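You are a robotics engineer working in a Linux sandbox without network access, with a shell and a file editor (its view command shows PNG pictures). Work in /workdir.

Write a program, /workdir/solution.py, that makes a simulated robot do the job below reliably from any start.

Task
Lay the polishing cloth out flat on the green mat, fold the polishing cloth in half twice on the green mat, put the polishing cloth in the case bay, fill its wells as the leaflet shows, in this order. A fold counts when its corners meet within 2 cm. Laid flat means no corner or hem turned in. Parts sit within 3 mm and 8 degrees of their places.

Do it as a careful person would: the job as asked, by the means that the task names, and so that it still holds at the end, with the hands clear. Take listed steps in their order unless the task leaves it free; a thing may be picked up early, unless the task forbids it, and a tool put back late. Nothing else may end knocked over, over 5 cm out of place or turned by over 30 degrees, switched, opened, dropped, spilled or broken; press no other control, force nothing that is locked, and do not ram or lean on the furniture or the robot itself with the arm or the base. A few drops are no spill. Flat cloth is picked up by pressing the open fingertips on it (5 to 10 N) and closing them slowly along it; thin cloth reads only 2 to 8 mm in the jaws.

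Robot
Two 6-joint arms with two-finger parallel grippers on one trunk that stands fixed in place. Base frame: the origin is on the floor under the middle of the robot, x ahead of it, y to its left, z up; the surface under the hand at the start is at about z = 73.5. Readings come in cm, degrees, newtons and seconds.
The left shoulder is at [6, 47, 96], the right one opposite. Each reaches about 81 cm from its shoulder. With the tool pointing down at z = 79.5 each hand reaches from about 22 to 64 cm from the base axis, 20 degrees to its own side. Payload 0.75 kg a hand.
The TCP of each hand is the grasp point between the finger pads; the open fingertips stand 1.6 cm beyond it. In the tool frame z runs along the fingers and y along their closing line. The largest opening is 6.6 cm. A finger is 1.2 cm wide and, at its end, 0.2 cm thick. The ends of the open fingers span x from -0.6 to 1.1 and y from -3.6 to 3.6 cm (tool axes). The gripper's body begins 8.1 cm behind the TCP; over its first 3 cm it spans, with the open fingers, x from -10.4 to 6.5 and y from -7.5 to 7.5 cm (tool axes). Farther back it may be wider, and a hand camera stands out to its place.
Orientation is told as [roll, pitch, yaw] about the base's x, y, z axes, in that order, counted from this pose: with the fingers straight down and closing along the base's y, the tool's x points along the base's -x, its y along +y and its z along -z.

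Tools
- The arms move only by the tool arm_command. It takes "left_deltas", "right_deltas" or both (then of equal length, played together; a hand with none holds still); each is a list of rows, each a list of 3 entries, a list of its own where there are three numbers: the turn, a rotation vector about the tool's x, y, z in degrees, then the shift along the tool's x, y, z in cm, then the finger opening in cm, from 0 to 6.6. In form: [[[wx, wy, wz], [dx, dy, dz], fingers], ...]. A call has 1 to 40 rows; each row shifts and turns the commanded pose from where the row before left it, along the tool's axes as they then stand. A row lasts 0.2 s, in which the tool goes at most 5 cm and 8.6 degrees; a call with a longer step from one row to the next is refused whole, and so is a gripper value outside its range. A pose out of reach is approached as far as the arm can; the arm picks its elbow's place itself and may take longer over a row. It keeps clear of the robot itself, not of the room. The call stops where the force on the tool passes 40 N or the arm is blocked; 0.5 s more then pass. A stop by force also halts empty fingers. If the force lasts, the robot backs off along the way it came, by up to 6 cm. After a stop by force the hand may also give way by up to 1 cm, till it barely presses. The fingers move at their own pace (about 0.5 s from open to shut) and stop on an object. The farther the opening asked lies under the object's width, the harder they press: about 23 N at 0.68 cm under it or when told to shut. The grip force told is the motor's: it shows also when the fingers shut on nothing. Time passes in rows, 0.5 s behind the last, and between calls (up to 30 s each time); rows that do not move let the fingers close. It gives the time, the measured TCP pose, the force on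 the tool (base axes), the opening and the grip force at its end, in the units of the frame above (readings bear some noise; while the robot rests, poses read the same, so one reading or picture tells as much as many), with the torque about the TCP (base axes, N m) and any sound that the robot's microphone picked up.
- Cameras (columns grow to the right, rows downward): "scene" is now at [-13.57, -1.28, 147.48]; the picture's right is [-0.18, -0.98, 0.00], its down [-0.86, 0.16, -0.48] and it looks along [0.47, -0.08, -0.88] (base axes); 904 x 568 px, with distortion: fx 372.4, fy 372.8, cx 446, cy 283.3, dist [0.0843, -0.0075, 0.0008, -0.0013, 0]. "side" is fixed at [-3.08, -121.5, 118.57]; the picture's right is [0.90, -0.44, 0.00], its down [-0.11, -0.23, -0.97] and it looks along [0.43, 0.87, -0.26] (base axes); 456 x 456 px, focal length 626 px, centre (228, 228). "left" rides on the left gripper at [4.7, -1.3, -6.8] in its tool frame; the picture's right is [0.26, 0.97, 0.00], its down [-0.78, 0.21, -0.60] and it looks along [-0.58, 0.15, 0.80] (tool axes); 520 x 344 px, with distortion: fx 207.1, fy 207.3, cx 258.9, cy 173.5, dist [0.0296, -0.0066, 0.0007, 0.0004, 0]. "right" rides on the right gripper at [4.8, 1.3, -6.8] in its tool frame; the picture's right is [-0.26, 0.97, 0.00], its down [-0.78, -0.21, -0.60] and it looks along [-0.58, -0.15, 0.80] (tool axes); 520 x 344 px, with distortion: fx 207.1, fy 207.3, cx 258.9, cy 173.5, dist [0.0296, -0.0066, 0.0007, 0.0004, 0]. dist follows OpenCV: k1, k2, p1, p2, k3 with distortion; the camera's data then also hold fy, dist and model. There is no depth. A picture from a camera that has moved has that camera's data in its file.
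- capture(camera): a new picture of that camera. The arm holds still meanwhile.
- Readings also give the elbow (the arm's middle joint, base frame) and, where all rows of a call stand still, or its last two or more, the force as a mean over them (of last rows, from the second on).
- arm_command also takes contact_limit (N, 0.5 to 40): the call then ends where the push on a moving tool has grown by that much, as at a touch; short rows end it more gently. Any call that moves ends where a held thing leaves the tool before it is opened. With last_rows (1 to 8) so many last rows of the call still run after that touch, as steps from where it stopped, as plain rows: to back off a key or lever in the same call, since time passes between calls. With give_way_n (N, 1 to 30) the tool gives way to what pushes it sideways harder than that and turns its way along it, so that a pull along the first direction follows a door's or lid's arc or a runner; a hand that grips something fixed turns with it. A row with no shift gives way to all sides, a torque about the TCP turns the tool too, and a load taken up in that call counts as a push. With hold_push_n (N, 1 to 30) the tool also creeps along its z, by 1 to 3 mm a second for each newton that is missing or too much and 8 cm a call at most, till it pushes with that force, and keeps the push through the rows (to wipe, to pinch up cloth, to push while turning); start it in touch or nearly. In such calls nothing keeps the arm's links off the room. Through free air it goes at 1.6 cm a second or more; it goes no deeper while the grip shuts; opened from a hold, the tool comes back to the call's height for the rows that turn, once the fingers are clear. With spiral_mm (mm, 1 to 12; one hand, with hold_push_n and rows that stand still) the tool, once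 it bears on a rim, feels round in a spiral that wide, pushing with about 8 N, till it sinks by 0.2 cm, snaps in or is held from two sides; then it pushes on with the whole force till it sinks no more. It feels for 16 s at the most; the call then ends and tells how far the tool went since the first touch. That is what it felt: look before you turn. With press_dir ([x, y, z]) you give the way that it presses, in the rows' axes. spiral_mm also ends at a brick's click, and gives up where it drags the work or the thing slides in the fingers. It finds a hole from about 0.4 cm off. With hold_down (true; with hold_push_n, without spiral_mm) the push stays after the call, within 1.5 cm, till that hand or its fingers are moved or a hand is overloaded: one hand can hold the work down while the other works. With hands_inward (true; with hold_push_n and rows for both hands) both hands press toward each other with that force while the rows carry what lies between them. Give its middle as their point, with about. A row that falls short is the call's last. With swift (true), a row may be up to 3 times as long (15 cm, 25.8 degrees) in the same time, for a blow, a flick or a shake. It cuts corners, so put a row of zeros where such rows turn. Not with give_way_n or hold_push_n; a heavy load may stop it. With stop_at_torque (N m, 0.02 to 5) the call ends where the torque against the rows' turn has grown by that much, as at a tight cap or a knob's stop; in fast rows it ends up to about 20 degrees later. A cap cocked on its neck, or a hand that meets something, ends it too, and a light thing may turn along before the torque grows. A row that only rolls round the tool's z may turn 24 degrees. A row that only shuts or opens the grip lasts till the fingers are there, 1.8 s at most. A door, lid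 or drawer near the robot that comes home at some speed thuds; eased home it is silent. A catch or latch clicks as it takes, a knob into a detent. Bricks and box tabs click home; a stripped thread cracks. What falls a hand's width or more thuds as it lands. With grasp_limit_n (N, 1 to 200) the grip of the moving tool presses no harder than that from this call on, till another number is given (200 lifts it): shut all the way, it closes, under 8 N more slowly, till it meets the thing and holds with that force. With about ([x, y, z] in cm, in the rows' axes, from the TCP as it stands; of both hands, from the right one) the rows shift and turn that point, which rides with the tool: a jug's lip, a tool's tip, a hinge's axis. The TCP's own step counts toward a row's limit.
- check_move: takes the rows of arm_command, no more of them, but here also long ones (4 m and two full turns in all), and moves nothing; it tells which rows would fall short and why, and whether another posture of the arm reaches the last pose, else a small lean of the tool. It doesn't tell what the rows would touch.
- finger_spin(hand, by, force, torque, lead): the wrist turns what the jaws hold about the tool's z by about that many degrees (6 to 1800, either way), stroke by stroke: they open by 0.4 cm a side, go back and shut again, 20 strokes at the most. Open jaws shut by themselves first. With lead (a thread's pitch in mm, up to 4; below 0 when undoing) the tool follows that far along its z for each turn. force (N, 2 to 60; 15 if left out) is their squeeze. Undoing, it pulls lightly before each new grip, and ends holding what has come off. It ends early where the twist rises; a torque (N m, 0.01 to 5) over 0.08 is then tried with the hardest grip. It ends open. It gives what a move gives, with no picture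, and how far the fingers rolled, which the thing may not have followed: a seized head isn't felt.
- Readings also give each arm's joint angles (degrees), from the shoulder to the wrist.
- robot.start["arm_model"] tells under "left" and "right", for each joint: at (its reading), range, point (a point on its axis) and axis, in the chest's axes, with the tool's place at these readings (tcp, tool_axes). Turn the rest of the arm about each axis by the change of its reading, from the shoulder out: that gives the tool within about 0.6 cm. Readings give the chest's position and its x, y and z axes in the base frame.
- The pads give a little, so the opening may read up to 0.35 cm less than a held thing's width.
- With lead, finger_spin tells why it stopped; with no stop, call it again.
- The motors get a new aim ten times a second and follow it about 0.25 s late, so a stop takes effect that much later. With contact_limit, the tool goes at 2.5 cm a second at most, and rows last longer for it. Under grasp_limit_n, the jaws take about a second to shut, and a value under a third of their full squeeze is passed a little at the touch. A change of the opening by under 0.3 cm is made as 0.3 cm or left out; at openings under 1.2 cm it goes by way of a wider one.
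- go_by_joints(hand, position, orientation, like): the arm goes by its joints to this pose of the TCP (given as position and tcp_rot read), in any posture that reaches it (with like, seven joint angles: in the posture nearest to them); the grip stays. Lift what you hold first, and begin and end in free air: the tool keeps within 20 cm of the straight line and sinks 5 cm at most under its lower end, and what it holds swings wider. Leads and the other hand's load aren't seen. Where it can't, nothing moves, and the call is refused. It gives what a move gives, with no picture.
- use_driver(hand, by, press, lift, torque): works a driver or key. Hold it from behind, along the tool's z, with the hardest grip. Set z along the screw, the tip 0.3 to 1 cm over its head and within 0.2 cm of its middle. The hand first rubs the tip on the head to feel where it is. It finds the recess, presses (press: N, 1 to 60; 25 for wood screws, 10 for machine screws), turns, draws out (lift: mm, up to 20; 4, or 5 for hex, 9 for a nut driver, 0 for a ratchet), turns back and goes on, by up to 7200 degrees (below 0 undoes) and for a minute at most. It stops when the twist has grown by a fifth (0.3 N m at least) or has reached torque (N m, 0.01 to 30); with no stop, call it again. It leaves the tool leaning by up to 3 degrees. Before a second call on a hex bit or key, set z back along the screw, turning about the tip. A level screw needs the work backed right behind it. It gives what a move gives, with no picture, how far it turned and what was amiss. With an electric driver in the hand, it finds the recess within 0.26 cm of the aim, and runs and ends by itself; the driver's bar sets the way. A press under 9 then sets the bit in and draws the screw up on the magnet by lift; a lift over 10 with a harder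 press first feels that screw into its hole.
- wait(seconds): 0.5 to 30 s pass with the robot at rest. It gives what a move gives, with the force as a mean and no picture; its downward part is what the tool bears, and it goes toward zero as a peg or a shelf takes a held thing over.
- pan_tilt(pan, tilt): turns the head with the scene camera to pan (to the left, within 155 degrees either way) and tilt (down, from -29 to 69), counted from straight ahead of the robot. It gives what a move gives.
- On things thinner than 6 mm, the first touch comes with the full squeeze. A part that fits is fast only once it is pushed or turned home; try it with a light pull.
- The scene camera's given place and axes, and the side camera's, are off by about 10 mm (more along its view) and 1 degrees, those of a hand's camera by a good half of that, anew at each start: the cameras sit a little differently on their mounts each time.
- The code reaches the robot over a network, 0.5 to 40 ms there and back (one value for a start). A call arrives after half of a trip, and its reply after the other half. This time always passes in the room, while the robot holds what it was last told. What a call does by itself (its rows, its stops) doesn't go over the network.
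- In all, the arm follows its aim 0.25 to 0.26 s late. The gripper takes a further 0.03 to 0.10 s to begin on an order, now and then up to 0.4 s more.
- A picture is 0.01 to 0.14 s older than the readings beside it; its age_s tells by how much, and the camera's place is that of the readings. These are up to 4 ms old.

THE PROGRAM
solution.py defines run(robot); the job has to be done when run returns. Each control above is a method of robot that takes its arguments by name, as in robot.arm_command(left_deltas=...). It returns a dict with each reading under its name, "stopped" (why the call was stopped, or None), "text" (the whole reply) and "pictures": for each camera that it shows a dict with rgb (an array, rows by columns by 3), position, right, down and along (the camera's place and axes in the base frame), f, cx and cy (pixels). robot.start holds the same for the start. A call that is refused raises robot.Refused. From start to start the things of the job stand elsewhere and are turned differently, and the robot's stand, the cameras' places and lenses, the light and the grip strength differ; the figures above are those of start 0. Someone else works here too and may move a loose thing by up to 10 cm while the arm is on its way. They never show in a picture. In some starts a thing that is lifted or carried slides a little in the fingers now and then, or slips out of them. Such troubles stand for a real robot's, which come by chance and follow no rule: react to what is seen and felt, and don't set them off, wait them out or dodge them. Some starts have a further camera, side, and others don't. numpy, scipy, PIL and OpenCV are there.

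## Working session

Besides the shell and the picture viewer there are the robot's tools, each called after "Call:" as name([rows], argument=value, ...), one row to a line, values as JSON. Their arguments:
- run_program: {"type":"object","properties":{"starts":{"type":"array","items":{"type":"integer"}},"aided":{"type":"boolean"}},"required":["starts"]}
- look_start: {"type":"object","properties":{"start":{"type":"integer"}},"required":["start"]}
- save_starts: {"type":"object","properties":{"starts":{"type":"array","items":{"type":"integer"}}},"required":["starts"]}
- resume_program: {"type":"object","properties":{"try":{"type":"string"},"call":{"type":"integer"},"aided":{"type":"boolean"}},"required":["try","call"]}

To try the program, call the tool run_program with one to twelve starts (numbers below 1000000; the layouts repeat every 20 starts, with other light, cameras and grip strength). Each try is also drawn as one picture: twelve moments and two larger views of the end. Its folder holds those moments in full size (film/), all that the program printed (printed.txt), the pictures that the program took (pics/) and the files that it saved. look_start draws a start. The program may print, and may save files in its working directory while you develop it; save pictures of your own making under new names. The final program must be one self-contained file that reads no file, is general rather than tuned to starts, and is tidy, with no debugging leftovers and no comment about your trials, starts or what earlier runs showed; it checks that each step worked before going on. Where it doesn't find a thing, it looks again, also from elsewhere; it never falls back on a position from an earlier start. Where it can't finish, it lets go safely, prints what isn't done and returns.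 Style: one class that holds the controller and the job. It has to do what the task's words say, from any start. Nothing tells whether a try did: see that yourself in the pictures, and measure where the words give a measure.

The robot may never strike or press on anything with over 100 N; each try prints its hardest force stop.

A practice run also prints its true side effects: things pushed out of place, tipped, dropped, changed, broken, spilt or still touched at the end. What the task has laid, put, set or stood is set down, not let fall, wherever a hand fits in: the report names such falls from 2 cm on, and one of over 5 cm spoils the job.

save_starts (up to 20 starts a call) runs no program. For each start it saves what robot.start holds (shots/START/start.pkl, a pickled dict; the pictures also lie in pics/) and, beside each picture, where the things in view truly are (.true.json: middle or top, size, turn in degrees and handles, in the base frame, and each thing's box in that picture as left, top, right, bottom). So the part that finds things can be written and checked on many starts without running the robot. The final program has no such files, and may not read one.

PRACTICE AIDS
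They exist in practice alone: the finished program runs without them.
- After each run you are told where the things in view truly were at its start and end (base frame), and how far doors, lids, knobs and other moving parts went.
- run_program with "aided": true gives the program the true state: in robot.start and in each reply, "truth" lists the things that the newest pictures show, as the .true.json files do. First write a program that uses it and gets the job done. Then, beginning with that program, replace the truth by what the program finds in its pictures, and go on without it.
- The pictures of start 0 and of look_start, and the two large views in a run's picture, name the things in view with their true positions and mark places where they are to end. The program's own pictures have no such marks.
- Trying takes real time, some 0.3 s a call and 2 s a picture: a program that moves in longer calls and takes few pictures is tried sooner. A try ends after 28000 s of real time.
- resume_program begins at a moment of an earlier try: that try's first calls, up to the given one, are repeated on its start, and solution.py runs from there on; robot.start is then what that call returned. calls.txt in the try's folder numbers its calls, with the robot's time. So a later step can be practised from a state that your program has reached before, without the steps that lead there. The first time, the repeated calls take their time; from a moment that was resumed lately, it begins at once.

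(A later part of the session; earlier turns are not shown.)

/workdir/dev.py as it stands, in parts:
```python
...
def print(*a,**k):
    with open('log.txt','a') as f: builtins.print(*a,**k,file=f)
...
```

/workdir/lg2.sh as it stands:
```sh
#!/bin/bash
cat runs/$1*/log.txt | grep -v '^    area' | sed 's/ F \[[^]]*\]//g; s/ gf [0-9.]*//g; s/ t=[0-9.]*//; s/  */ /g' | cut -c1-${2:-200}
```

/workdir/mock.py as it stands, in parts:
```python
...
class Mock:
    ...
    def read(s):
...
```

```bash
cd /workdir && ./lg2.sh 107_start601 170 | grep -v -E 'miss |down off|slid|pinch' | head -120; cat vw2.py
```

```text
[17] case 0.94 seen 266 [ 4.87 -36.16 2. ] yaw -0.7
[17] dust blower 0.73 [-10.57 -31.29 -0.2 ]
[17] lens spray 0.78 [ -9.38 -46.45 -0.2 ]
[17] dusting brush 0.62 [-19.11 -34.12 -0.2 ]
[17] swab tube 0.74 [-17.56 -25.49 -0.2 ]
[17] grease pot 0.81 [-13.48 -37.32 -0.2 ]
[17] green filter 0.89 [-16.09 -43.44 -0.2 ]
[17] red filter 0.76 [-10.11 -24.05 -0.2 ]
[19] SNAP 0 see [[11.3, 31.9, 0.4], [3.1, 28.9, -0.1], [-5.3, 17.3, 0.5], [17.7, 25.2, -0.1]] top 78.9 open 0.32
[19] flat? area 278 hems [23.2 15.2 23.9 17.4] angles [90. 97. 80. 90.] blunt [4. 0.8 0.3 4. ] over 17.8
[19] hem None
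R draw
[19] draw out [-4.61 17.53 0.1 ]
[34] dragged | l at [-13.6 -12.3 0.4] lag [-0.2 -0.3 -0.1] yaw 72 lean 1 op 0.2
[39] SNAP 1 see [[-1.3, 20.3, -0.1], [-6.9, 16.3, 0.1], [-14.8, -11.5, 1.5], [8.7, 5.1, 0.1]] top 78.2 open 0.43
[39] flat? area 365 hems [32.9 19.1 31.8 18.9] angles [90. 97. 42. 90.] blunt [4. 0.3 1.2 4. ] over 1.8
[39] hem (np.float64(1.9), np.float64(-1.0))
[65] hang 28.3 way -1 | l at [-14.8 14. 33. ] lag [ 0.8 2.1 -0. ] yaw 43 lean 25 op 0.12 | r at [-15.5 -14.7 32.5] lag [ 1.5 -1.4 0.5] yaw 136 lean 27 op 0.2
[67] laid | l at [ 2.3 14. 0.4] lag [ 0.2 0.6 -0.1] yaw 45 lean 0 op 0.07 | r at [ 2. -13.8 0.8] lag [ 0.5 -0.8 -0.5] yaw 135 lean 28 op 0.2
R A@99/28.3
[71] SNAP 2 see [[-23.8, 15.2, -4.0], [-24.0, -14.1, -2.6], [3.3, -13.9, 1.0], [2.7, 14.1, 0.1]] top 75.3 open 0.85
[71] flat? area 807 hems [27.6 29.2 28.4 29.3] angles [ 83. 116. 78. 67.] blunt [0.6 0.4 0.6 0.1] over 7.6
R spread
[74] spread [(array([-2.4, 12.8]), array([-2.4, 13.7])), (array([ -2.7, -11.9]), array([ -2.7, -14.5]))]
[96] SNAP 3 see [[-24.2, 13.8, -3.4], [-24.5, -14.6, -1.6], [4.4, -14.5, 0.7], [3.2, 14.5, 0.1]] top 74.5 open 0.92
[96] flat? area 855 hems [29.2 29.7 28.2 29.8] angles [ 83. 113. 80. 99.] blunt [0.5 0.5 0.7 0.1] over 7.6
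R pull
[99] strokes [(array([ 2.5, 13.7]), array([ 3.6, 14.2])), (array([ 2.6, -13.6]), array([ 3.6, -14.2]))]
[123] SNAP 4 see [[-24.5, 13.4, -2.3], [-23.3, -15.3, -0.1], [5.8, -15.0, 0.6], [4.3, 14.5, 0.1]] top 74.3 open 0.99
[123] flat? area 882 hems [29.9 30.7 28.6 29.8] angles [83. 94. 95. 86.] blunt [0.6 0.7 0.2 0.2] over 7.2
R pull
[126] strokes [(array([ 3.8, 13.7]), array([11.5, 13.6])), (array([ -2.9, -13.3]), array([ 3.6, -14.1]))]
[144] SNAP 5 see [[-17.8, 14.3, 0.1], [-16.8, -14.6, 0.2], [9.8, -14.6, 1.2], [11.9, 14.3, 0.1]] top 75.2 open 0.95
[144] flat? area 826 hems [29.2 30.3 28.9 26.4] angles [ 83. 90. 100. 93.] blunt [0.6 0.3 0.2 0. ] over -0.9
R pull
[147] strokes [(array([11.3, 13.5]), array([12.5, 14.4])), (array([ -0.2, -12.7]), array([ 3.1, -13.3]))]
[166] SNAP 6 see [[-16.5, 12.0, 0.1], [-13.0, -16.5, 0.2], [12.6, -14.4, 1.0], [12.8, 14.9, 0.1]] top 75.5 open 0.93
[166] flat? area 817 hems [29.7 30.2 28.9 25.7] angles [79. 90. 95. 93.] blunt [0.7 0.3 0.3 0.1] over -1.9
[166] hem (np.float64(2.0), np.float64(1.0))
[196] hang 29.0 way 1 | l at [ 0.1 14.2 35.4] lag [0.4 2.5 0.6] yaw -47 lean 24 op 0.2 | r at [ -0.9 -15. 34.8] lag [ 1.4 -1.7 1.2] yaw 46 lean 52 op 0.12
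[199] laid | l at [-20.9 14.3 1.7] lag [-0.6 0.6 -0.5] yaw -45 lean 1 op 0.2 | r at [-21.4 -14.4 2. ] lag [-0.1 -0.5 -0.8] yaw 45 lean 1 op 0.12
R B@258/29.0
[203] SNAP 7 see [[-21.4, 13.6, 0.0], [-20.6, -14.7, -0.1], [4.1, -14.0, 0.8], [3.9, 15.1, 0.1]] top 76.9 open 0.81
[203] flat? area 719 hems [29.4 24.8 27.3 24.7] angles [ 86. 119. 98. 92.] blunt [0.5 0.1 0.1 0.1] over 2.0
[203] hem (np.float64(7.8), np.float64(1.0))
 [219] STOP stopped in row 2 (right hand): the force on the tool passed its limit at 40 N (the readings are from after the stop); the commanded pose is now the measured o
[237] hang 28.6 way 1 | l at [-0.1 13.8 35.1] lag [0.6 2.6 0.9] yaw -47 lean 24 op 0.15 | r at [ -0.9 -15.2 34.9] lag [ 1.4 -1.2 1.1] yaw 46 lean 52 op 0.17
[240] laid | l at [-21.2 14.2 1.5] lag [-0.3 0.5 -0.3] yaw -45 lean 1 op 0.15 | r at [-21.3 -14.2 2. ] lag [-0.2 -0.5 -0.8] yaw 45 lean 1 op 0.15
R B@306/28.6
[244] SNAP 8 see [[-21.6, 13.5, -0.1], [-21.8, -14.8, -0.1], [3.8, -16.7, 0.5], [3.4, 12.9, 0.1]] top 76.9 open 0.81
[244] flat? area 708 hems [29.8 24.5 28. 25.5] angles [87. 24. 97. 90.] blunt [0.5 2.2 0.1 0.2] over 2.8
[244] hem (np.float64(11.6), np.float64(1.0))
[270] hang 25.4 way 1 | l at [-0.2 12.2 35.1] lag [0.7 2.6 0.9] yaw -47 lean 24 op 0.2 | r at [ -0.7 -13.5 34.8] lag [ 1.2 -1.4 1.2] yaw 46 lean 56 op 0.2
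[273] laid | l at [-21.3 12.7 1.4] lag [-0.2 0.4 -0.2] yaw -45 lean 1 op 0.2 | r at [-21.2 -12.8 2. ] lag [-0.3 -0.3 -0.8] yaw 45 lean 1 op 0.2
R B@350/25.4
[277] SNAP 9 see [[-23.7, 13.1, -0.6], [-20.9, -14.2, -0.1], [-3.1, -15.1, 0.1], [-1.6, 12.8, 0.1]] top 77.1 open 0.67
[277] flat? area 573 hems [27.9 22.1 27.8 21.7] angles [ 87. 8. 59. 107.] blunt [0.5 1. 0.8 0.3] over 5.0
[277] hem (np.float64(3.6), np.float64(-1.0))
[306] hang 29.1 way -1 | l at [-14.7 14.4 32.9] lag [0.7 2. 0.1] yaw 43 lean 25 op 0.07 | r at [-15.6 -15. 32.6] lag [ 1.6 -1.4 0.4] yaw -4 lean 27 op 0.23
[308] laid | l at [ 1.9 14. 0.3] lag [0.6 1. 0. ] yaw 44 lean 0 op 0.05 | r at [ 1.8 -14.3 1. ] lag [ 0.7 -0.7 -0.7] yaw -5 lean 28 op 0.23
R A@398/29.1
[312] SNAP 10 see [[-24.8, 8.6, -3.1], [-21.2, -20.6, -0.1], [1.2, -10.4, 1.1], [2.9, 13.0, 0.1]] top 76.7 open 0.89
[312] flat? area 809 hems [29.7 29.7 28.8 28.9] angles [ 80. 107. 90. 90.] blunt [0.4 0.1 0.2 4. ] over 7.6
R pull
[317] SNAP 11 see [[-24.8, 8.6, -3.1], [-21.2, -20.6, -0.1], [1.2, -10.4, 1.1], [2.9, 13.0, 0.1]] top 76.7 open 0.89
[317] flat? area 808 hems [29.8 29.6 28.8 28.9] angles [ 80. 107. 90. 90.] blunt [0.5 0.1 0.2 4. ] over 7.6
R pull
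[322] SNAP 12 see [[-24.8, 8.6, -3.1], [-21.2, -20.6, -0.1], [1.2, -10.4, 1.1], [2.9, 13.0, 0.1]] top 76.7 open 0.89
[322] flat? area 809 hems [29.8 29.7 28.8 28.9] angles [ 80. 106. 90. 90.] blunt [0.5 0.1 0.2 4. ] over 7.6
R pull
[327] SNAP 13 see [[-24.8, 8.6, -3.1], [-21.2, -20.6, -0.1], [1.2, -10.4, 1.1], [2.9, 13.0, 0.1]] top 76.7 open 0.89
[327] flat? area 808 hems [29.8 29.6 28.8 28.9] angles [ 80. 108. 90. 90.] blunt [0.5 0.1 0.2 4. ] over 7.6
[327] hem (np.float64(10.6), np.float64(-1.0))
[352] hang 25.0 way -1 | l at [-14.8 12.2 32.7] lag [0.8 2.1 0.3] yaw 43 lean 25 op 0.1 | r at [-15.5 -13.1 32.9] lag [ 1.5 -1.2 0.1] yaw 6 lean 32 op 0.25
[354] laid | l at [ 1.8 12. 0.1] lag [0.7 0.9 0.2] yaw 44 lean 1 op 0.07 | r at [ 1.8 -12.3 0.8] lag [ 0.7 -0.6 -0.5] yaw 5 lean 32 op 0.25
R A@470/25.0
[358] SNAP 14 see [[-24.4, 8.8, -3.5], [-22.0, -20.5, -0.1], [0.8, -11.3, 0.2], [2.9, 11.6, 0.1]] top 76.3 open 0.86
[358] flat? area 801 hems [29.4 29.3 28.9 28. ] angles [ 82. 105. 98. 90.] blunt [0.6 0.3 0.1 4. ] over 7.2
R pull
[363] SNAP 15 see [[-24.4, 8.8, -3.5], [-22.0, -20.5, -0.1], [0.8, -11.3, 0.2], [2.9, 11.6, 0.1]] top 76.3 open 0.86
[363] flat? area 801 hems [29.4 29.2 28.8 28. ] angles [ 82. 112. 98. 90.] blunt [0.6 0.1 0.1 4. ] over 7.2
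R pull
[368] SNAP 16 see [[-24.4, 8.8, -3.5], [-22.0, -20.5, -0.1], [0.8, -11.3, 0.2], [2.9, 11.6, 0.1]] top 76.3 open 0.86
[368] flat? area 801 hems [29.4 29.3 28.9 28. ] angles [ 82. 105. 98. 90.] blunt [0.6 0.3 0.1 4. ] over 7.3
R pull
[373] SNAP 17 see [[-24.4, 8.8, -3.5], [-22.0, -20.5, -0.1], [0.8, -11.3, 0.2], [2.9, 11.6, 0.1]] top 76.3 open 0.86
[373] flat? area 801 hems [29.4 29.4 28.8 28. ] angles [ 82. 106. 98. 90.] blunt [0.6 0.2 0.2 4. ] over 7.3
[373] hem (np.float64(17.0), np.float64(-1.0))
R draw
[373] draw out [-21.95 -19.97 0.1 ]
[389] dragged | l at [-13.6 -12.2 0.1] lag [-0.1 -0.4 0.2] yaw -78 lean 1 op 0.17
[394] SNAP 18 see [[0.3, 8.5, 2.1], [-14.9, -12.0, 0.1], [-0.1, 11.9, 0.2], [-2.4, 26.4, -0.1]] top 76.5 open 0.52
[394] flat? area 438 hems [20.1 35.3 21.1 35. ] angles [86. 90. 51. 90.] blunt [0.4 4. 1.3 4. ] over 7.5
[394] hem (np.float64(3.3), np.float64(-1.0))
[427] hang 33.9 way -1 | l at [-14.6 16.9 32.6] lag [0.6 1.9 0.4] yaw 43 lean 25 op 0.07 | r at [-15.7 -17.3 32.6] lag [ 1.7 -1.5 0.4] yaw 136 lean 25 op 0.12
[429] laid | l at [ 1.9 18.6 0.1] lag [0.6 1.1 0.2] yaw 44 lean 1 op 0.07 | r at [ 1.9 -14.2 1.3] lag [ 0.6 -0.8 -1. ] yaw 135 lean 29 op 0.12
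R A@583/33.9
[433] SNAP 19 see [[-25.0, -6.3, -0.5], [2.0, -12.8, 0.1], [-4.0, 13.8, 0.1], [-17.7, 22.6, 0.0]] top 75.7 open 0.85
[433] flat? area 770 hems [30.2 27.7 30.6 29.3] angles [90. 85. 79. 87.] blunt [4. 0.4 0.5 0.4] over 6.9
R pull
[438] SNAP 20 see [[-25.0, -6.3, -0.5], [2.0, -12.8, 0.1], [-4.0, 13.8, 0.1], [-17.7, 22.6, 0.0]] top 75.7 open 0.85
[438] flat? area 770 hems [30.2 27.7 30.6 29.3] angles [90. 85. 79. 87.] blunt [4. 0.4 0.5 0.4] over 6.9
R pull
[443] SNAP 21 see [[-25.0, -6.3, -0.5], [2.0, -12.8, 0.1], [-4.0, 13.8, 0.1], [-17.7, 22.6, 0.0]] top 75.7 open 0.85
[443] flat? area 770 hems [30.2 27.6 30.7 29.3] angles [90. 86. 78. 87.] blunt [4. 0.4 0.5 0.4] over 6.9
R pull
[448] SNAP 22 see [[-25.0, -6.3, -0.5], [2.0, -12.8, 0.1], [-4.0, 13.8, 0.1], [-17.7, 22.6, 0.0]] top 75.7 open 0.85
[448] flat? area 770 hems [30.2 27.7 30.6 29.3] angles [90. 86. 78. 87.] blunt [4. 0.4 0.5 0.4] over 6.8
[448] hem (np.float64(11.8), np.float64(-1.0))
R A-fail@617/-
[450] SNAP 23 see [[-25.0, -6.3, -0.5], [2.0, -12.8, 0.1], [-4.0, 13.8, 0.1], [-17.7, 22.6, 0.0]] top 75.7 open 0.85
[450] flat? area 770 hems [30.3 27.7 30.7 29.3] angles [90. 85. 78. 88.] blunt [4. 0.4 0.5 0.4] over 6.8
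R pull
[455] SNAP 24 see [[-25.0, -6.3, -0.5], [2.0, -12.8, 0.1], [-4.0, 13.8, 0.1], [-17.7, 22.6, 0.0]] top 75.7 open 0.85
[455] flat? area 770 hems [30.3 27.7 30.7 29.3] angles [90. 85. 79. 86.] blunt [4. 0.4 0.4 0.4] over 6.9
R pull
[460] SNAP 25 see [[-25.0, -6.3, -0.5], [2.0, -12.8, 0.1], [-4.0, 13.8, 0.1], [-17.7, 22.6, 0.0]] top 75.7 open 0.85
[460] flat? area 770 hems [30.2 27.7 30.6 29.3] angles [90. 86. 78. 87.] blunt [4. 0.4 0.5 0.4] over 6.9
R pull
[465] SNAP 26 see [[-25.0, -6.3, -0.5], [2.0, -12.8, 0.1], [-4.0, 13.8, 0.1], [-17.7, 22.6, 0.0]] top 75.7 open 0.85
# python3 vw2.py cols size RUN[:from-to] ... : wide top views with the action that follows
import sys,glob,cv2,numpy as np,re
cols,S=int(sys.argv[1]),int(sys.argv[2]); ims=[]
for r in sys.argv[3:]:
    r,*k=r.split(':')
    for d in sorted(glob.glob(f'runs/{r}*')):
        acts={}; n=None
        for l in open(d+'/log.txt'):
            m=re.search(r'SNAP (\d+)',l)
            if m: n=int(m.group(1))
            elif l.startswith('R ') and n is not None and n not in acts: acts[n]=l.split()[1].split('@')[0]
        tops=sorted(glob.glob(d+'/top_*.png'))
        if k: a,b=k[0].split('-'); tops=tops[int(a):int(b)+1]
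        for f in tops:
            i=int(f[-6:-4]); im=cv2.resize(cv2.imread(f)[20:400,70:545],(S*5//4,S),interpolation=cv2.INTER_AREA); cv2.putText(im,d.split('start')[1]+' %d>%s'%(i,acts.get(i,'')),(3,12),0,.42,(0,255,255)); ims.append(im)
ims+=[ims[0]*0]*(-len(ims)%cols); cv2.imwrite('tmp/m.png',np.vstack([np.hstack(ims[i:i+cols]) for i in range(0,len(ims),cols)]))
```

```bash
cd /workdir && python3 vw2.py 7 260 107_start601
```

```text
(no output)
```

```bash
cd /workdir && python3 vw2.py 7 200 107_start601:0-20
```

```text
(no output)
```

View /workdir/tmp/m.png

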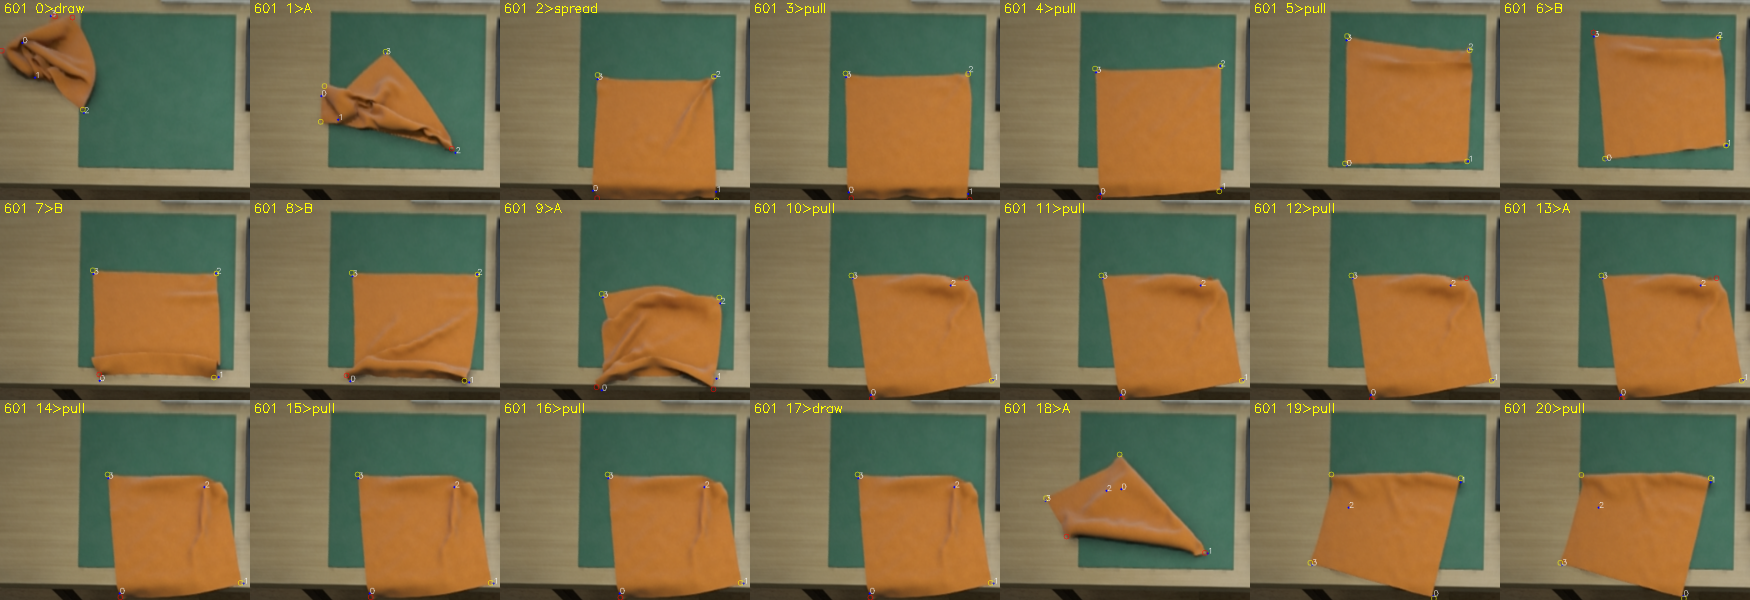

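```bash
cd /workdir && cat > tmp/t22.py <<'E'
import glob,re,collections
res=collections.defaultdict(list)
for d in sorted(glob.glob('runs/0[89][0-9]_*')+glob.glob('runs/1[0-9][0-9]_*')):
    try: L=open(d+'/log.txt').read().splitlines()
    except: continue
    st=int(d.split('start')[1]); seq=[]; t=None
    for l in L:
        if l.startswith('R '):
            w=l.split()[1]
            if w.startswith('flat@'): t=w[5:]; break
            w=w.split('@')[0]
            seq.append({'draw':'d','pull':'p','spread':'s','A-fail':'a','B-fail':'b'}.get(w,w if w in 'AB' else '?'))
    if seq and seq[0]=='d': res[st%20].append(d[5:8]+':'+''.join(seq)[:24]+'=%s'%t)
for k in sorted(res): print(k,' '.join(res[k][-9:]))
E
python3 tmp/t22.py
```

```text
0 095:dd??p?d?d??pp?d?d??p?d?=None 096:dAp???????=None 102:dApp????????=None 103:dAp????????????=None 104:dAp???????=None 105:dAs???????=None 106:dAs??????????????=None 107:dAs=139
1 095:d?pp??pp??pp?dd?d?d??ppd=None 096:dApppBpdABppBpdA=None 102:dAppBpppdBApdApp???=None 104:dApppBBb=None 106:dAspppB????????=None 107:dAspppBBBApppApppdApppap=None
2 095:d?p??????d??d?d??p?dd?d?=None 096:daABppp??????=None 103:dAp?????????????=None 104:dAp???????=None 105:dAs???????=None 106:dAs??????????????=None
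3 095:d?pp??d??????????ddd=None 096:dABABp??????=None 102:dABp??????BABABpppA=None 106:dABBA????????=None 107:dABaABp=340
4 095:dd?dd?p?p?p??p??p??pd???=None 096:dApp??????=None 103:dAp??????????=None 104:dAp???????=None 105:dAs????=None 106:dAs??????=None
5 095:d???????ddd??d????=None 096:dAdAd?dd?dd??dd=None 102:dAdAdABddadAdad=None 103:dApppdABpppdApppda=None 107:dadApp=303
6 103:dApp??????????=None 104:dAdA???????=None 107:dAs=126
7 095:d???p?p?d?d??p?d??p??=None 096:dApBApp??????=None 102:dAp??????ABApBdApBp=None 103:dApBpppApBpppBp=None 104:dApp????=None 105:daaaaAB=None 107:daaaABpppABp=530
8 095:dd?dd?d?dddddd?dd?dddd?d=None 096:dApp??????Ap??????=None 103:dAp??????????=None 104:dAppp???????=None 105:dAsp????=None 106:dAsp??????????????=None
9 095:d?pp?p??????dddd?ddd?p?p=None 102:dadadadAbadBABAp=None 107:dApp=159
10 102:dApp???pp???pppBpp??????=None 103:dAp????????????=None 104:dAp???????=None 105:dAs???????=None 106:dAsp??????????????=None
11 096:dApp??????ABAppBApp=None 105:dAspp???????=None 106:dAspp??????????????=None 107:dAspp=192
12 095:dd??pp?pp??pp?ppd??p??p?=None 102:dAp????????????aABABppdA=None 103:dApBpppBpppAdB=None 104:dAp???????=None 105:dAs????=None 106:dAppp??????????????=None
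13 102:dApppBpAp???pBApp???AB=None 103:dApBpp????=None 104:dApp???????=None 105:dAspp????=None 106:dAspBspp????????=None 107:dAspp=186
14 095:d?d??d??pp?pp?pp?p?dd???=None 096:dAddBd?da?d?dadABAp?=None 102:dAppp???????????????=None 106:dAspBpsp??=None 107:dAdABp=292
15 102:dApp???ppBpABApppBdad=None 103:dApBBpppBApppB=None 104:dApBpppB=None 105:dAspp???????=None
16 096:dApppBAp??????=None 104:dAppBpppA=None 105:dAs????=None
17 102:dBAbaddBdAp???pAp=None 103:daABp??????????=None 107:dAp=124
18 095:d?pp?p??pp?d?dd??p?d?ddd=None 105:dAsp????=None 107:dAs=125
19 096:dAp??????addadABAp=None 106:dAs??????????????=None
```

```bash
cd /workdir && python3 vw2.py 8 175 107_start605 107_start607 
```

```text
(no output)
```

View /workdir/tmp/m.png

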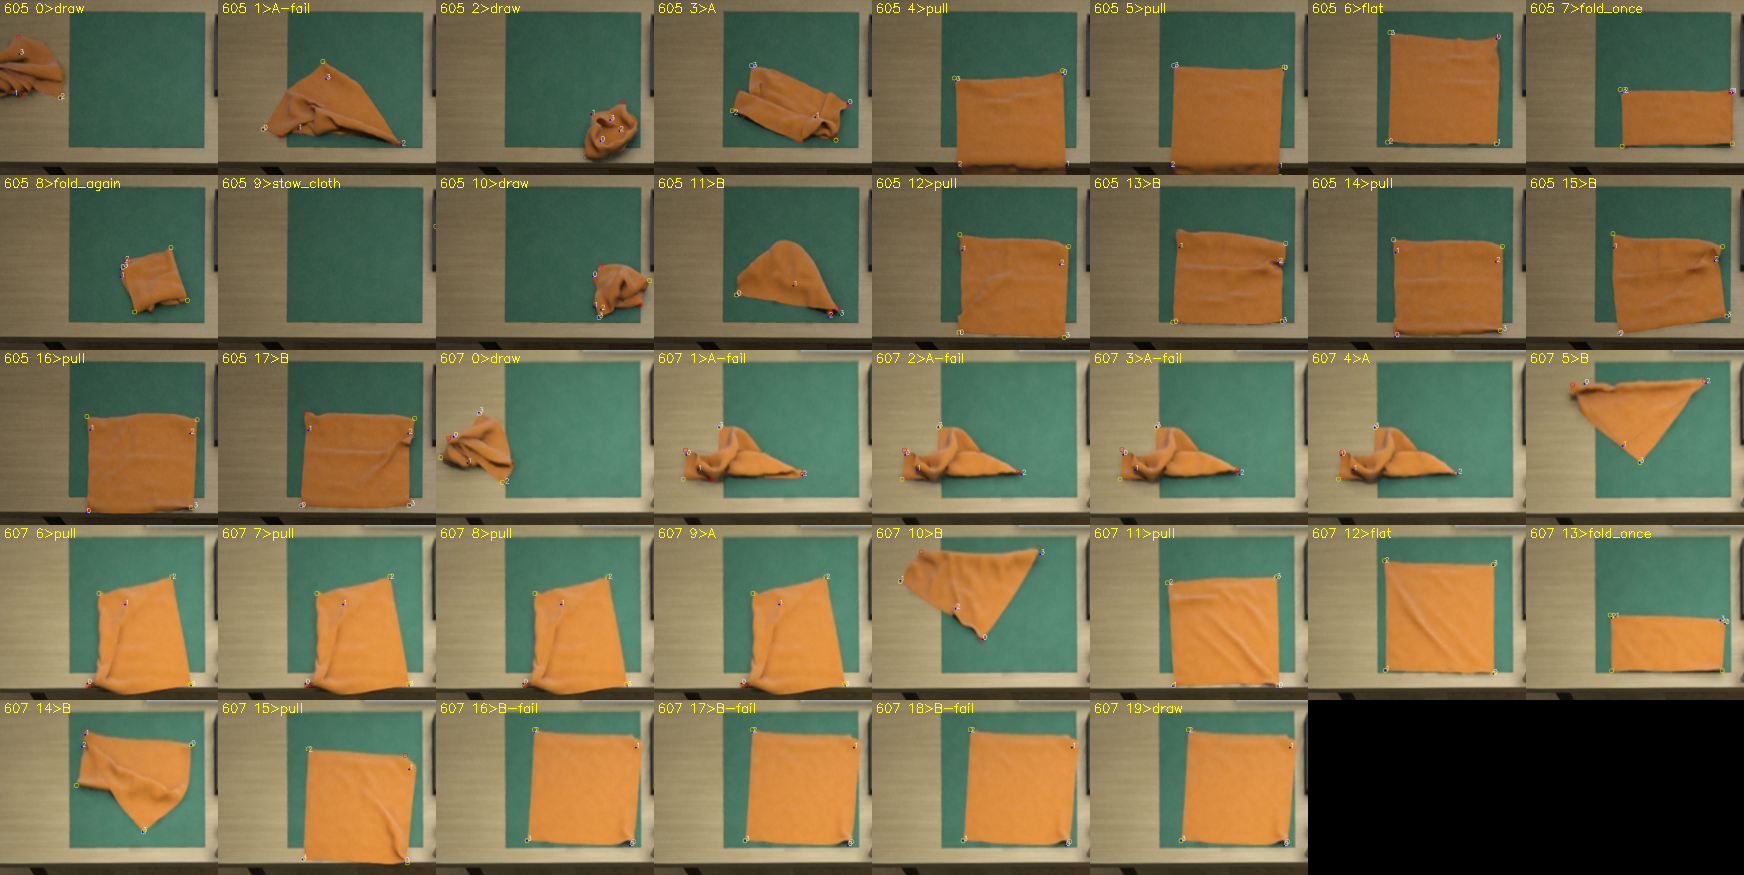

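```bash
cd /workdir && ./lg2.sh 107_start607 150 | grep -v -E 'miss |slid|flat\?' | sed -n 9,75p
```

```text
[19] SNAP 0 see [[-2.1, 32.4, 1.0], [-9.2, 28.7, -0.1], [-14.7, 18.6, 0.1], [4.6, 25.6, -0.1]] top 78.9 open 0.25
[19] hem None
R draw
[19] draw out [-14.41 19.15 0.1 ]
[30] down off [array([-0.02, 0.02, 0.27])] | l at [-13.8 18.6 0.1] lag [-0.3 0.3 -1.2] yaw 10 lean 0 op 4.51
[33] pinch | l at [-14.3 18.6 1.6] lag [ 0.5 -0. 0.8] yaw 10 lean 1 op 0.16
[34] dragged | l at [-12.6 -2.4 0.7] lag [-0.4 -0. -0.4] yaw 80 lean 12 op 0.16
[39] SNAP 1 see [[-6.9, 28.4, 1.5], [-11.0, 25.3, -0.1], [-12.6, -3.2, 0.1], [0.6, 19.6, 0.0]] top 78.5 open 0.29
[39] hem (np.float64(3.4), np.float64(-1.0))
[52] down off [array([ 0.17, 0.03, -0.01]), array([0.18, 0. , 0.09])] | l at [ 2.8 17.4 -0. ] lag [-0.2 0.3 -1.6] yaw 46 lean 1 op 4.46 | r at [-12.2 
[55] pinch | l at [ 2.3 17.7 1.2] lag [ 0.4 -0.3 1.4] yaw 46 lean 1 op 0.0 | r at [-12.3 -3.3 1.6] lag [-0.1 0.2 1. ] yaw 88 lean 1 op 0.16
[66] down off [array([-0.29, -0.16, 0.11])] | l at [ 3.4 17.6 0.1] lag [ 0.3 0.5 -1.3] yaw 0 lean 3 op 5.1
[69] pinch | l at [ 2.9 17.7 1.1] lag [0.7 0.1 1.5] yaw 0 lean 2 op 0.0
R A-fail@91/-
[76] SNAP 2 see [[-6.9, 28.2, 1.5], [-11.0, 25.1, -0.1], [-12.3, -3.5, 0.5], [0.6, 19.2, 0.1]] top 78.5 open 0.29
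[76] hem (np.float64(7.5), np.float64(-1.0))
[89] down off [array([ 0.05, -0.12, 0.06]), array([-0.1 , 0.07, 0.11])] | l at [ 2.9 17.3 0.1] lag [-0.2 0.1 -1.6] yaw 43 lean 2 op 4.4 | r at [-12.3 
 [90] STOP stopped in row 2 (left hand): the force on the tool passed its limit at 40 N (the readings are from after the stop); the commanded pose is 
[97] pinch | l at [ 2.5 17.3 1.5] lag [0.3 0.1 1.1] yaw 43 lean 2 op 0.0 | r at [-12.1 -3.8 1.8] lag [-0. 0.3 0.8] yaw 79 lean 1 op 0.11
[109] down off [array([ 0.02, -0.15, 0.05])] | l at [ 3.1 17.7 0. ] lag [-0.4 0.2 -1.9] yaw 1 lean 2 op 5.13
[112] pinch | l at [ 2.3 17.9 1.3] lag [ 0.7 -0.1 1.3] yaw 1 lean 1 op 0.0
[124] down off [array([ 0.12, -0.12, 0.09])] | l at [ 3.7 17.6 0.1] lag [-0.5 0.1 -1.8] yaw -140 lean 4 op 5.48
[127] pinch | l at [ 3.2 18. 1.1] lag [ 0.4 -0.4 1.5] yaw -140 lean 4 op 0.0
R A-fail@159/-
[134] SNAP 3 see [[-6.9, 28.2, 1.5], [-11.0, 25.1, -0.1], [-12.3, -3.6, 1.1], [0.6, 19.2, 0.1]] top 78.5 open 0.3
[134] hem (np.float64(11.3), np.float64(-1.0))
[146] down off [array([0.05, 0.12, 0.02]), array([-0.1 , -0.22, 0.12])] | l at [ 2.6 17.5 0. ] lag [-0.1 0.1 -1.2] yaw 43 lean 1 op 4.48 | r at [-12.2
[149] pinch | l at [ 2.3 17.7 1.5] lag [ 0.2 -0.3 1.1] yaw 43 lean 1 op 0.0 | r at [-12.4 -3.1 1.4] lag [0.3 0.4 1.2] yaw 72 lean 1 op 0.14
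[161] down off [array([ 0.16, -0.05, 0.09])] | l at [ 3.6 17.6 0.1] lag [-0.1 0.3 -1.7] yaw 0 lean 4 op 5.05
[164] pinch | l at [ 3.2 17.9 1.3] lag [ 0.2 -0.2 1.3] yaw 0 lean 3 op 0.0
[175] down off [array([ 0.12, -0.25, 0.15])] | l at [ 3.6 17.4 0.1] lag [-0.3 0.1 -1.5] yaw 40 lean 6 op 5.48
[178] pinch | l at [ 3.2 17.8 1.6] lag [ 0.2 -0.2 1. ] yaw 40 lean 6 op 0.0
R A-fail@214/-
[185] SNAP 4 see [[-7.0, 28.2, 1.5], [-11.1, 25.0, -0.1], [-12.1, -3.5, 0.2], [0.5, 19.1, 0.1]] top 78.4 open 0.31
[185] hem (np.float64(12.6), np.float64(1.0))
[199] down off [array([-0.07, -0. , -0.02]), array([ 0.05, -0.12, 0.1 ])] | l at [-13.2 28.2 -0.2] lag [-0.4 0.1 -0.8] yaw -48 lean 0 op 4.59 | r at [
[202] pinch | l at [-13.2 28.1 2. ] lag [0.1 0.1 0.4] yaw -48 lean 0 op 0.19 | r at [-12.1 -3.5 1.7] lag [0.2 0.2 0.9] yaw 76 lean 1 op 0.16
[223] hang 38.8 way 1 | l at [ 1.6 19.5 35.2] lag [1.4 2.1 0.8] yaw -47 lean 33 op 0.16 | r at [ 2.2 -19.6 35.2] lag [ 0.8 -2.1 0.8] yaw 47 lean 25 op
[225] laid | l at [10.1 24.1 0.7] lag [ 0.4 0.5 -0.4] yaw -135 lean 9 op 0.16 | r at [ 10.4 -13.8 0.9] lag [ 0.1 -1.2 -0.6] yaw 135 lean 11 op 0.16
R A@274(b)/38.8
[229] SNAP 5 see [[12.3, 21.3, 0.0], [-4.6, 11.0, 0.4], [12.6, -11.8, 0.1], [-9.0, 6.3, 0.1]] top 76.7 open 0.49
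[229] hem (np.float64(2.1), np.float64(1.0))
[241] down off [array([ 0.22, -0.15, 0.4 ]), array([-0.07, 0.02, 0.17])] | l at [11.9 24.3 0.2] lag [-0.3 0.5 -1.7] yaw 31 lean 27 op 4.56 | r at [-8.
[244] pinch | l at [11.1 24.7 0.9] lag [ 0.6 -0.3 1.5] yaw 31 lean 25 op 0.0 | r at [-8.7 5.9 1.2] lag [0.2 0.4 1.4] yaw 5 lean 15 op 0.16
[257] down off [array([-0.11, 0.24, 0.31])] | l at [ 8.7 25.2 0.1] lag [-0.7 0.1 -1.9] yaw 42 lean 15 op 5.16
[260] pinch | l at [ 8.3 25.1 1.3] lag [ 0.5 -0.2 1.1] yaw 41 lean 14 op 0.22
[273] hang 28.6 way 1 | l at [ 1.5 14.4 35.4] lag [1.5 2.2 0.6] yaw 102 lean 37 op 0.16 | r at [ 1.9 -14.4 35.2] lag [ 1.1 -2.2 0.8] yaw 47 lean 29 op
[276] laid | l at [-20.8 14.5 1.7] lag [-0.7 0.2 -0.5] yaw 82 lean 1 op 0.16 | r at [-20.9 -14.3 1.9] lag [-0.6 -0.3 -0.7] yaw 45 lean 2 op 0.11
R B@336/28.6
[280] SNAP 6 see [[-21.6, 13.5, -0.1], [-0.1, 3.2, 0.6], [6.9, -9.6, 0.3], [-22.2, -14.8, 0.0]] top 76.9 open 0.75
R pull
[285] SNAP 7 see [[-21.6, 13.5, -0.1], [-0.1, 3.2, 0.6], [6.9, -9.6, 0.3], [-22.2, -14.8, 0.0]] top 76.9 open 0.75
R pull
[290] SNAP 8 see [[-21.6, 13.5, -0.1], [-0.1, 3.2, 0.6], [6.9, -9.6, 0.3], [-22.2, -14.8, 0.0]] top 76.9 open 0.75
R pull
[295] SNAP 9 see [[-21.6, 13.5, -0.1], [-0.1, 3.2, 0.6], [6.9, -9.6, 0.3], [-22.2, -14.8, 0.0]] top 76.9 open 0.75
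[295] hem (np.float64(10.3), np.float64(-1.0))
[310] down off [array([ 0.18, -0.04, -0.01]), array([ 0.14, 0.06, -0.01])] | l at [ 2.7 9.8 -0. ] lag [-0.2 0.1 -1.5] yaw -101 lean 33 op 4.7 | r at [
[313] pinch | l at [ 2.3 10.2 1.2] lag [ 0.2 -0.4 1.4] yaw -101 lean 31 op 0.0 | r at [-22. -14.5 2.1] lag [0.4 0.1 0.3] yaw 56 lean 1 op 0.11
[325] down off [array([ 0.35, -0.06, 0.2 ])] | l at [2. 8. 0.2] lag [-0.3 0.1 -1.5] yaw -95 lean 28 op 5.29
[328] pinch | l at [1.4 8.3 1.3] lag [ 0.3 -0.2 1.3] yaw -96 lean 27 op 0.22
[349] hang 39.2 way -1 | l at [-15.5 19.6 32.9] lag [1.5 1.7 0.1] yaw -107 lean 26 op 0.22 | r at [-15. -19.9 33. ] lag [ 1. -1.5 -0. ] yaw 137 lean 2
[351] laid | l at [10.2 23. 1.3] lag [ 0.3 2. -1. ] yaw -106 lean 11 op 0.22 | r at [ 9.9 -13. 1.2] lag [ 0.6 -2. -0.9] yaw 136 lean 11 op 0.08
R A@438/39.2
[355] SNAP 10 see [[-9.6, 7.1, 0.4], [6.5, 29.6, -0.1], [-1.2, 14.5, 0.1], [13.6, -8.5, 1.0]] top 76.1 open 0.57
[355] hem (np.float64(6.4), np.float64(1.0))
[368] down off [array([ 0.1 , -0.01, -0.04]), array([0.03, 0.2 , 0.16])] | l at [ 6.7 28.4 -0.2] lag [-0.3 0.1 -1.8] yaw -87 lean 0 op 4.56 | r at [-9
```

```bash
cd /workdir && python3 vw2.py 9 150 107_start603:8-20 107_start613:5-20 107_start614:6-20 107_start617:3-20 
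```

```text
(no output)
```

View /workdir/tmp/m.png

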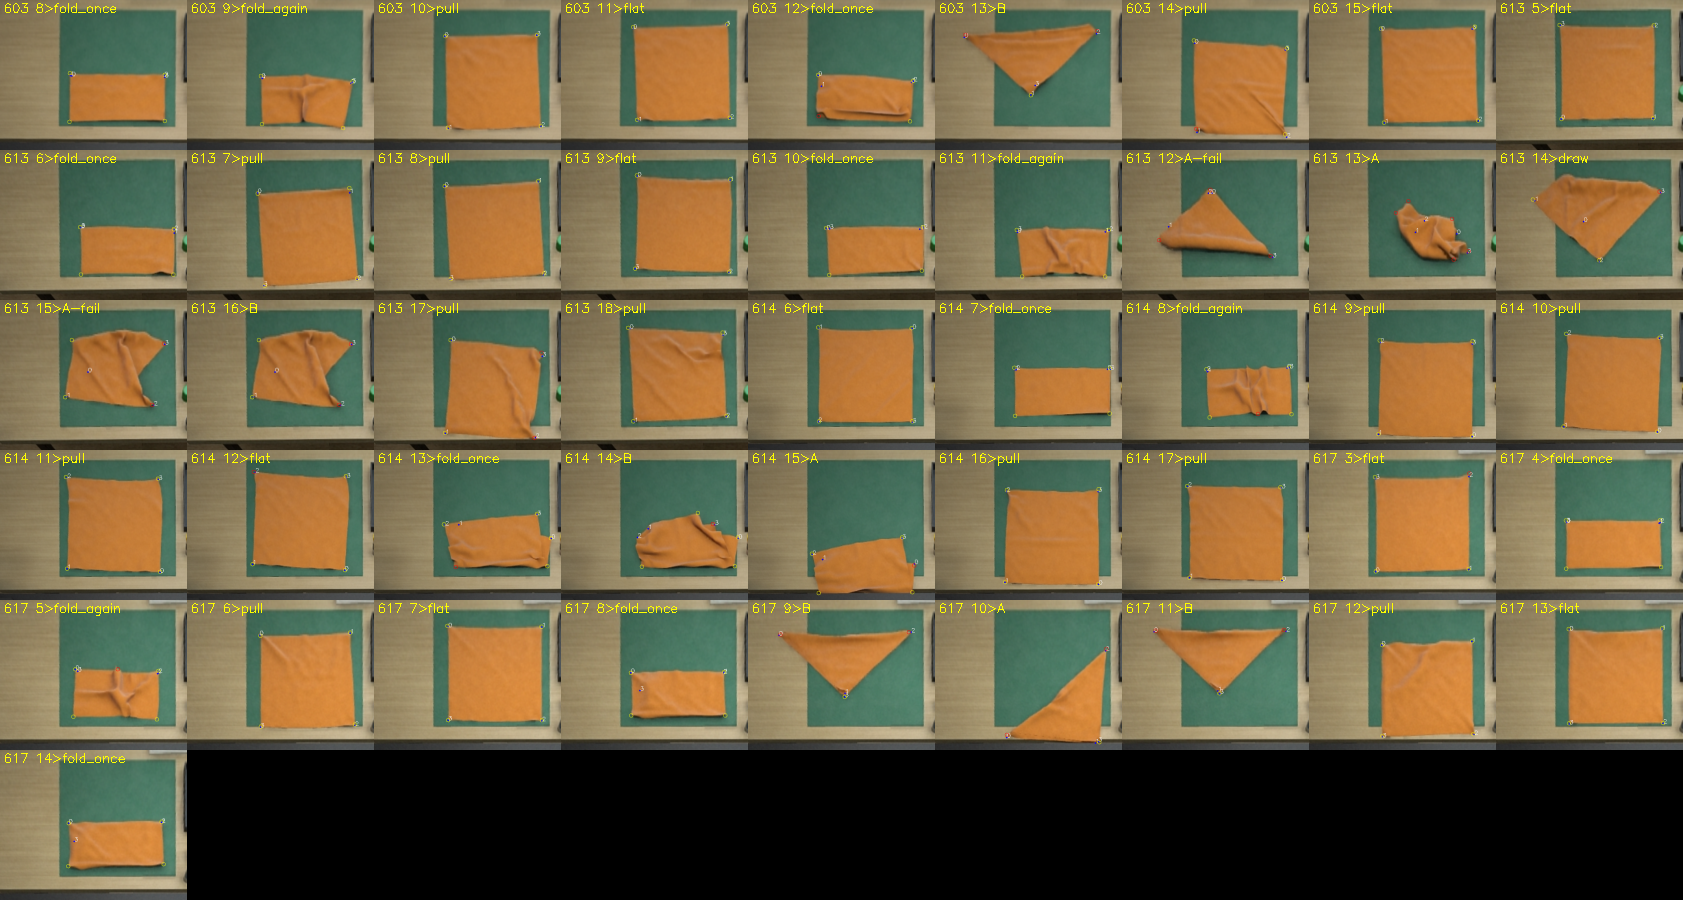

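```bash
cd /workdir && cat tmp/t16.py; cat hp.py; grep -h -E 'fold1 gaps|R fold_once|R fold_again|square along' runs/107*/log.txt | cut -c1-110
```

```text
import sys,glob,re,numpy as np
np.set_printoptions(precision=1,suppress=True)
def hands(l): 
    return {h:(np.array(p.split(),float),np.array(g.split(),float),float(y),float(n),np.array(F.split(','),float),float(o)) for h,p,g,y,n,F,o in re.findall(r'\| (\w) at \[(.*?)\] lag \[(.*?)\] yaw (\S+) lean (\S+) F \[(.*?)\] op ([\d.]+)',l)}
far_rows=[];near_rows=[]
for r in sys.argv[1:]:
  for d in sorted(glob.glob(f'runs/{r}_*')):
    try: L=open(d+'/log.txt').read().split('\n')
    except: continue
    for i,l in enumerate(L):
        m=re.search(r'hem \[(.*?)\] fold \[(.*?)\] width (\S+)',l)
        if not m: continue
        hem,fold=(np.array(m.group(k).split(),float) for k in (1,2)); u=(hem-fold)/np.linalg.norm(hem-fold)
        rest=L[i:i+40]; g=lambda pat:next((x for x in rest if re.search(pat,x)),'')
        D,P=hands(g('down off')),hands(g(r'\] pinch'))
        if len(D)<2 or len(P)<2: continue
        bare=[x.split('bare')[1].split()[0] for x in L[max(0,i-12):i] if 'R bare' in x]
        near=min(D,key=lambda h:D[h][0][0]); far='lr'[near=='l']
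        sq=g('R square along'); j=rest.index(g(r'\] pinch')); stop='S' if any('40 N' in x for x in rest[:j]) else '-'
        sp=float(sq.split('SPREAD')[1].split()[0]) if sq and g(r'\] laid') and g('R fold_again') and rest.index(sq)<rest.index(g('R fold_again'))+2 else -1
        n=d[5:8]+'_'+d[-3:]
        far_rows.append((round((D[far][0]-hem)@u,2),n,far,'ln%d z%.1f lag%.1f F%.0f'%(D[far][3],D[far][0][2],D[far][1][2],D[far][4][2]),'b'+(bare or ['-'])[-1],stop,'OP %.2f'%P[far][5],'| near %.2f'%((D[near][0]-fold)@u),'ln%d lag%.1f F%.0f'%(D[near][3],D[near][1][2],D[near][4][2]),'OP %.2f'%P[near][5],'SP',sp))
for r in sorted(far_rows,key=lambda r:r[0]): print(*r)
# python3 hp.py cols RUN:snap:hand[:k] ... : crop (round the fingertips) of the k-th hand picture after that snap
import sys,glob,cv2,numpy as np,re,json
cols=int(sys.argv[1]); ims=[]
for a in sys.argv[2:]:
    r,sn,h,*k=a.split(':'); d=glob.glob(f'runs/{r}*')[0]
    call=[int(re.match(r'\[(\d+)',l).group(1)) for l in open(d+'/log.txt') if 'SNAP %s '%sn in l][0]
    clock=[float(re.search(r't=([\d.]+)',l).group(1)) for l in open(d+'/log.txt') if 'SNAP %s '%sn in l][0]
    fs=sorted(glob.glob(d+'/pics/*.png'),key=lambda f:int(f.split('/')[-1].split('_')[0]))
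    caps=[l for l in open(d+'/calls.txt') if 'capture' in l]
    n=sum(int(l.split()[0].strip(':'))<=call for l in caps)
    fs=[f for f in fs if not f.split('/')[-1].startswith('000')][n:]
    f=[f for f in fs if f.endswith({'l':'left','r':'right'}[h]+'.png')][int(k[0]) if k else 0]
    im=cv2.imread(f)[::-1,::-1][150:344,140:380]; im=(255*(im/255)**0.75).astype(np.uint8)
    im=cv2.resize(im,None,fx=1.5,fy=1.5,interpolation=cv2.INTER_CUBIC); cv2.putText(im,a[-12:],(3,14),0,.5,(0,255,255)); ims.append(im)
ims+=[ims[0]*0]*(-len(ims)%cols); cv2.imwrite('tmp/m.png',np.vstack([np.hstack(ims[i:i+cols]) for i in range(0,len(ims),cols)]))
R fold_once True 0.26/0.19 a438 [15.1 30.1]  @172 #4
fold1 gaps 0.9 0.4
R fold_again True 0.26/0.26 a221 [15.1 15.8] SP 1.44 @224 #5
square along [ 0.6 -0.1 -0.6  0. ] out [ 0.5 -0.4 -0.3  0.3]
R fold_once True 0.27/0.23 a446 [15.2 30.2]  @374 #8
fold1 gaps 0.4 0.5
R fold_again False 0.00/0.29 a413 [16.4 28.9]  @419 #9
R fold_once True 0.23/0.99 a415 [14.4 30.7]  @548 #12
fold1 gaps 0.8 3.5
R fold_once True 0.29/0.21 a443 [15.1 30.5]  @342 #7
fold1 gaps 1.0 0.6
R fold_again True 0.26/0.23 a214 [15.5 15.9] SP 4.59 @395 #8
square along [ 0.  -2.1  1.8  0.2] out [ 0.5  1.2 -1.2 -0.4]
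R fold_once True 0.23/0.29 a446 [15.3 30.3]  @159 #4
fold1 gaps 0.9 0.3
R fold_again True 0.27/0.25 a233 [15.3 16.1] SP 1.36 @213 #5
square along [ 0.5 -0.5 -0.6  0.6] out [ 0.6 -0.1 -0.1 -0.4]
R fold_once True 0.22/0.24 a451 [15.2 31.3]  @565 #13
fold1 gaps 1.5 1.3
R fold_once True 0.23/0.23 a449 [15.4 30.5]  @193 #5
fold1 gaps 0.9 0.9
R fold_again False 0.24/0.00 a405 [15.1 28.3]  @242 #6
R fold_once True 0.24/0.23 a447 [15.1 31.2]  @340 #8
fold1 gaps 2.0 1.7
R fold_again False 0.28/0.18 a397 [15.7 27.7]  @390 #9
R fold_once True 0.23/0.28 a451 [15.4 30.5]  @545 #13
fold1 gaps 0.7 0.7
R fold_again True 0.22/0.26 a226 [15.4 15.9] SP 1.48 @606 #14
square along [ 0.6 -0.4 -0.7  0.3] out [ 0.  -0.1  0.1  0. ]
R fold_once True 0.21/0.24 a436 [15.  30.2]  @225 #6
fold1 gaps 0.6 0.6
R fold_again True 0.18/0.24 a231 [15.2 15.9] SP 2.16 @285 #7
square along [ 1.  -0.2 -1.1  0.5] out [ 0.2 -0.6 -0.1  0.5]
R fold_once True 0.27/0.24 a433 [15.2 29.7]  @226 #6
fold1 gaps 1.1 0.3
R fold_once True 0.27/0.20 a442 [15.1 30.7]  @372 #10
fold1 gaps 1.2 1.2
R fold_again False 0.00/0.20 a407 [15.7 29.1]  @417 #11
R fold_once True 0.22/0.27 a443 [15.1 30.3]  @325 #7
fold1 gaps 0.8 0.4
R fold_again False 0.22/0.21 a388 [15.5 26.8]  @366 #8
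R fold_once True 0.25/0.20 a472 [17.2 33.2]  @550 #13
fold1 gaps 8.7 4.4
R fold_once True 0.23/0.27 a447 [15.2 30.1]  @158 #4
fold1 gaps 0.9 0.2
R fold_again False 0.15/0.19 a393 [15.8 27.1]  @221 #5
R fold_once True 0.23/0.27 a423 [15.  29.9]  @338 #8
fold1 gaps 0.2 6.4
R fold_once True 0.27/0.27 a422 [15.1 30.2]  @699 #14
fold1 gaps 0.2 5.9
R fold_once True 0.22/0.22 a451 [15.1 30.2]  @158 #4
fold1 gaps 0.7 0.4
R fold_again True 0.70/0.22 a234 [15.3 16. ] SP 2.06 @211 #5
square along [-0.  -0.1  0.7 -0.5] out [ 0.5 -0.4 -0.9  0.7]
R fold_once True 0.29/0.22 a447 [15.1 30.4]  @545 #15
fold1 gaps 0.9 0.4
R fold_again True 0.16/0.26 a234 [15.5 16.2] SP 2.14 @597 #16
square along [ 0.   0.1  0.5 -0.7] out [ 0.4  0.1 -1.1  0.6]
```

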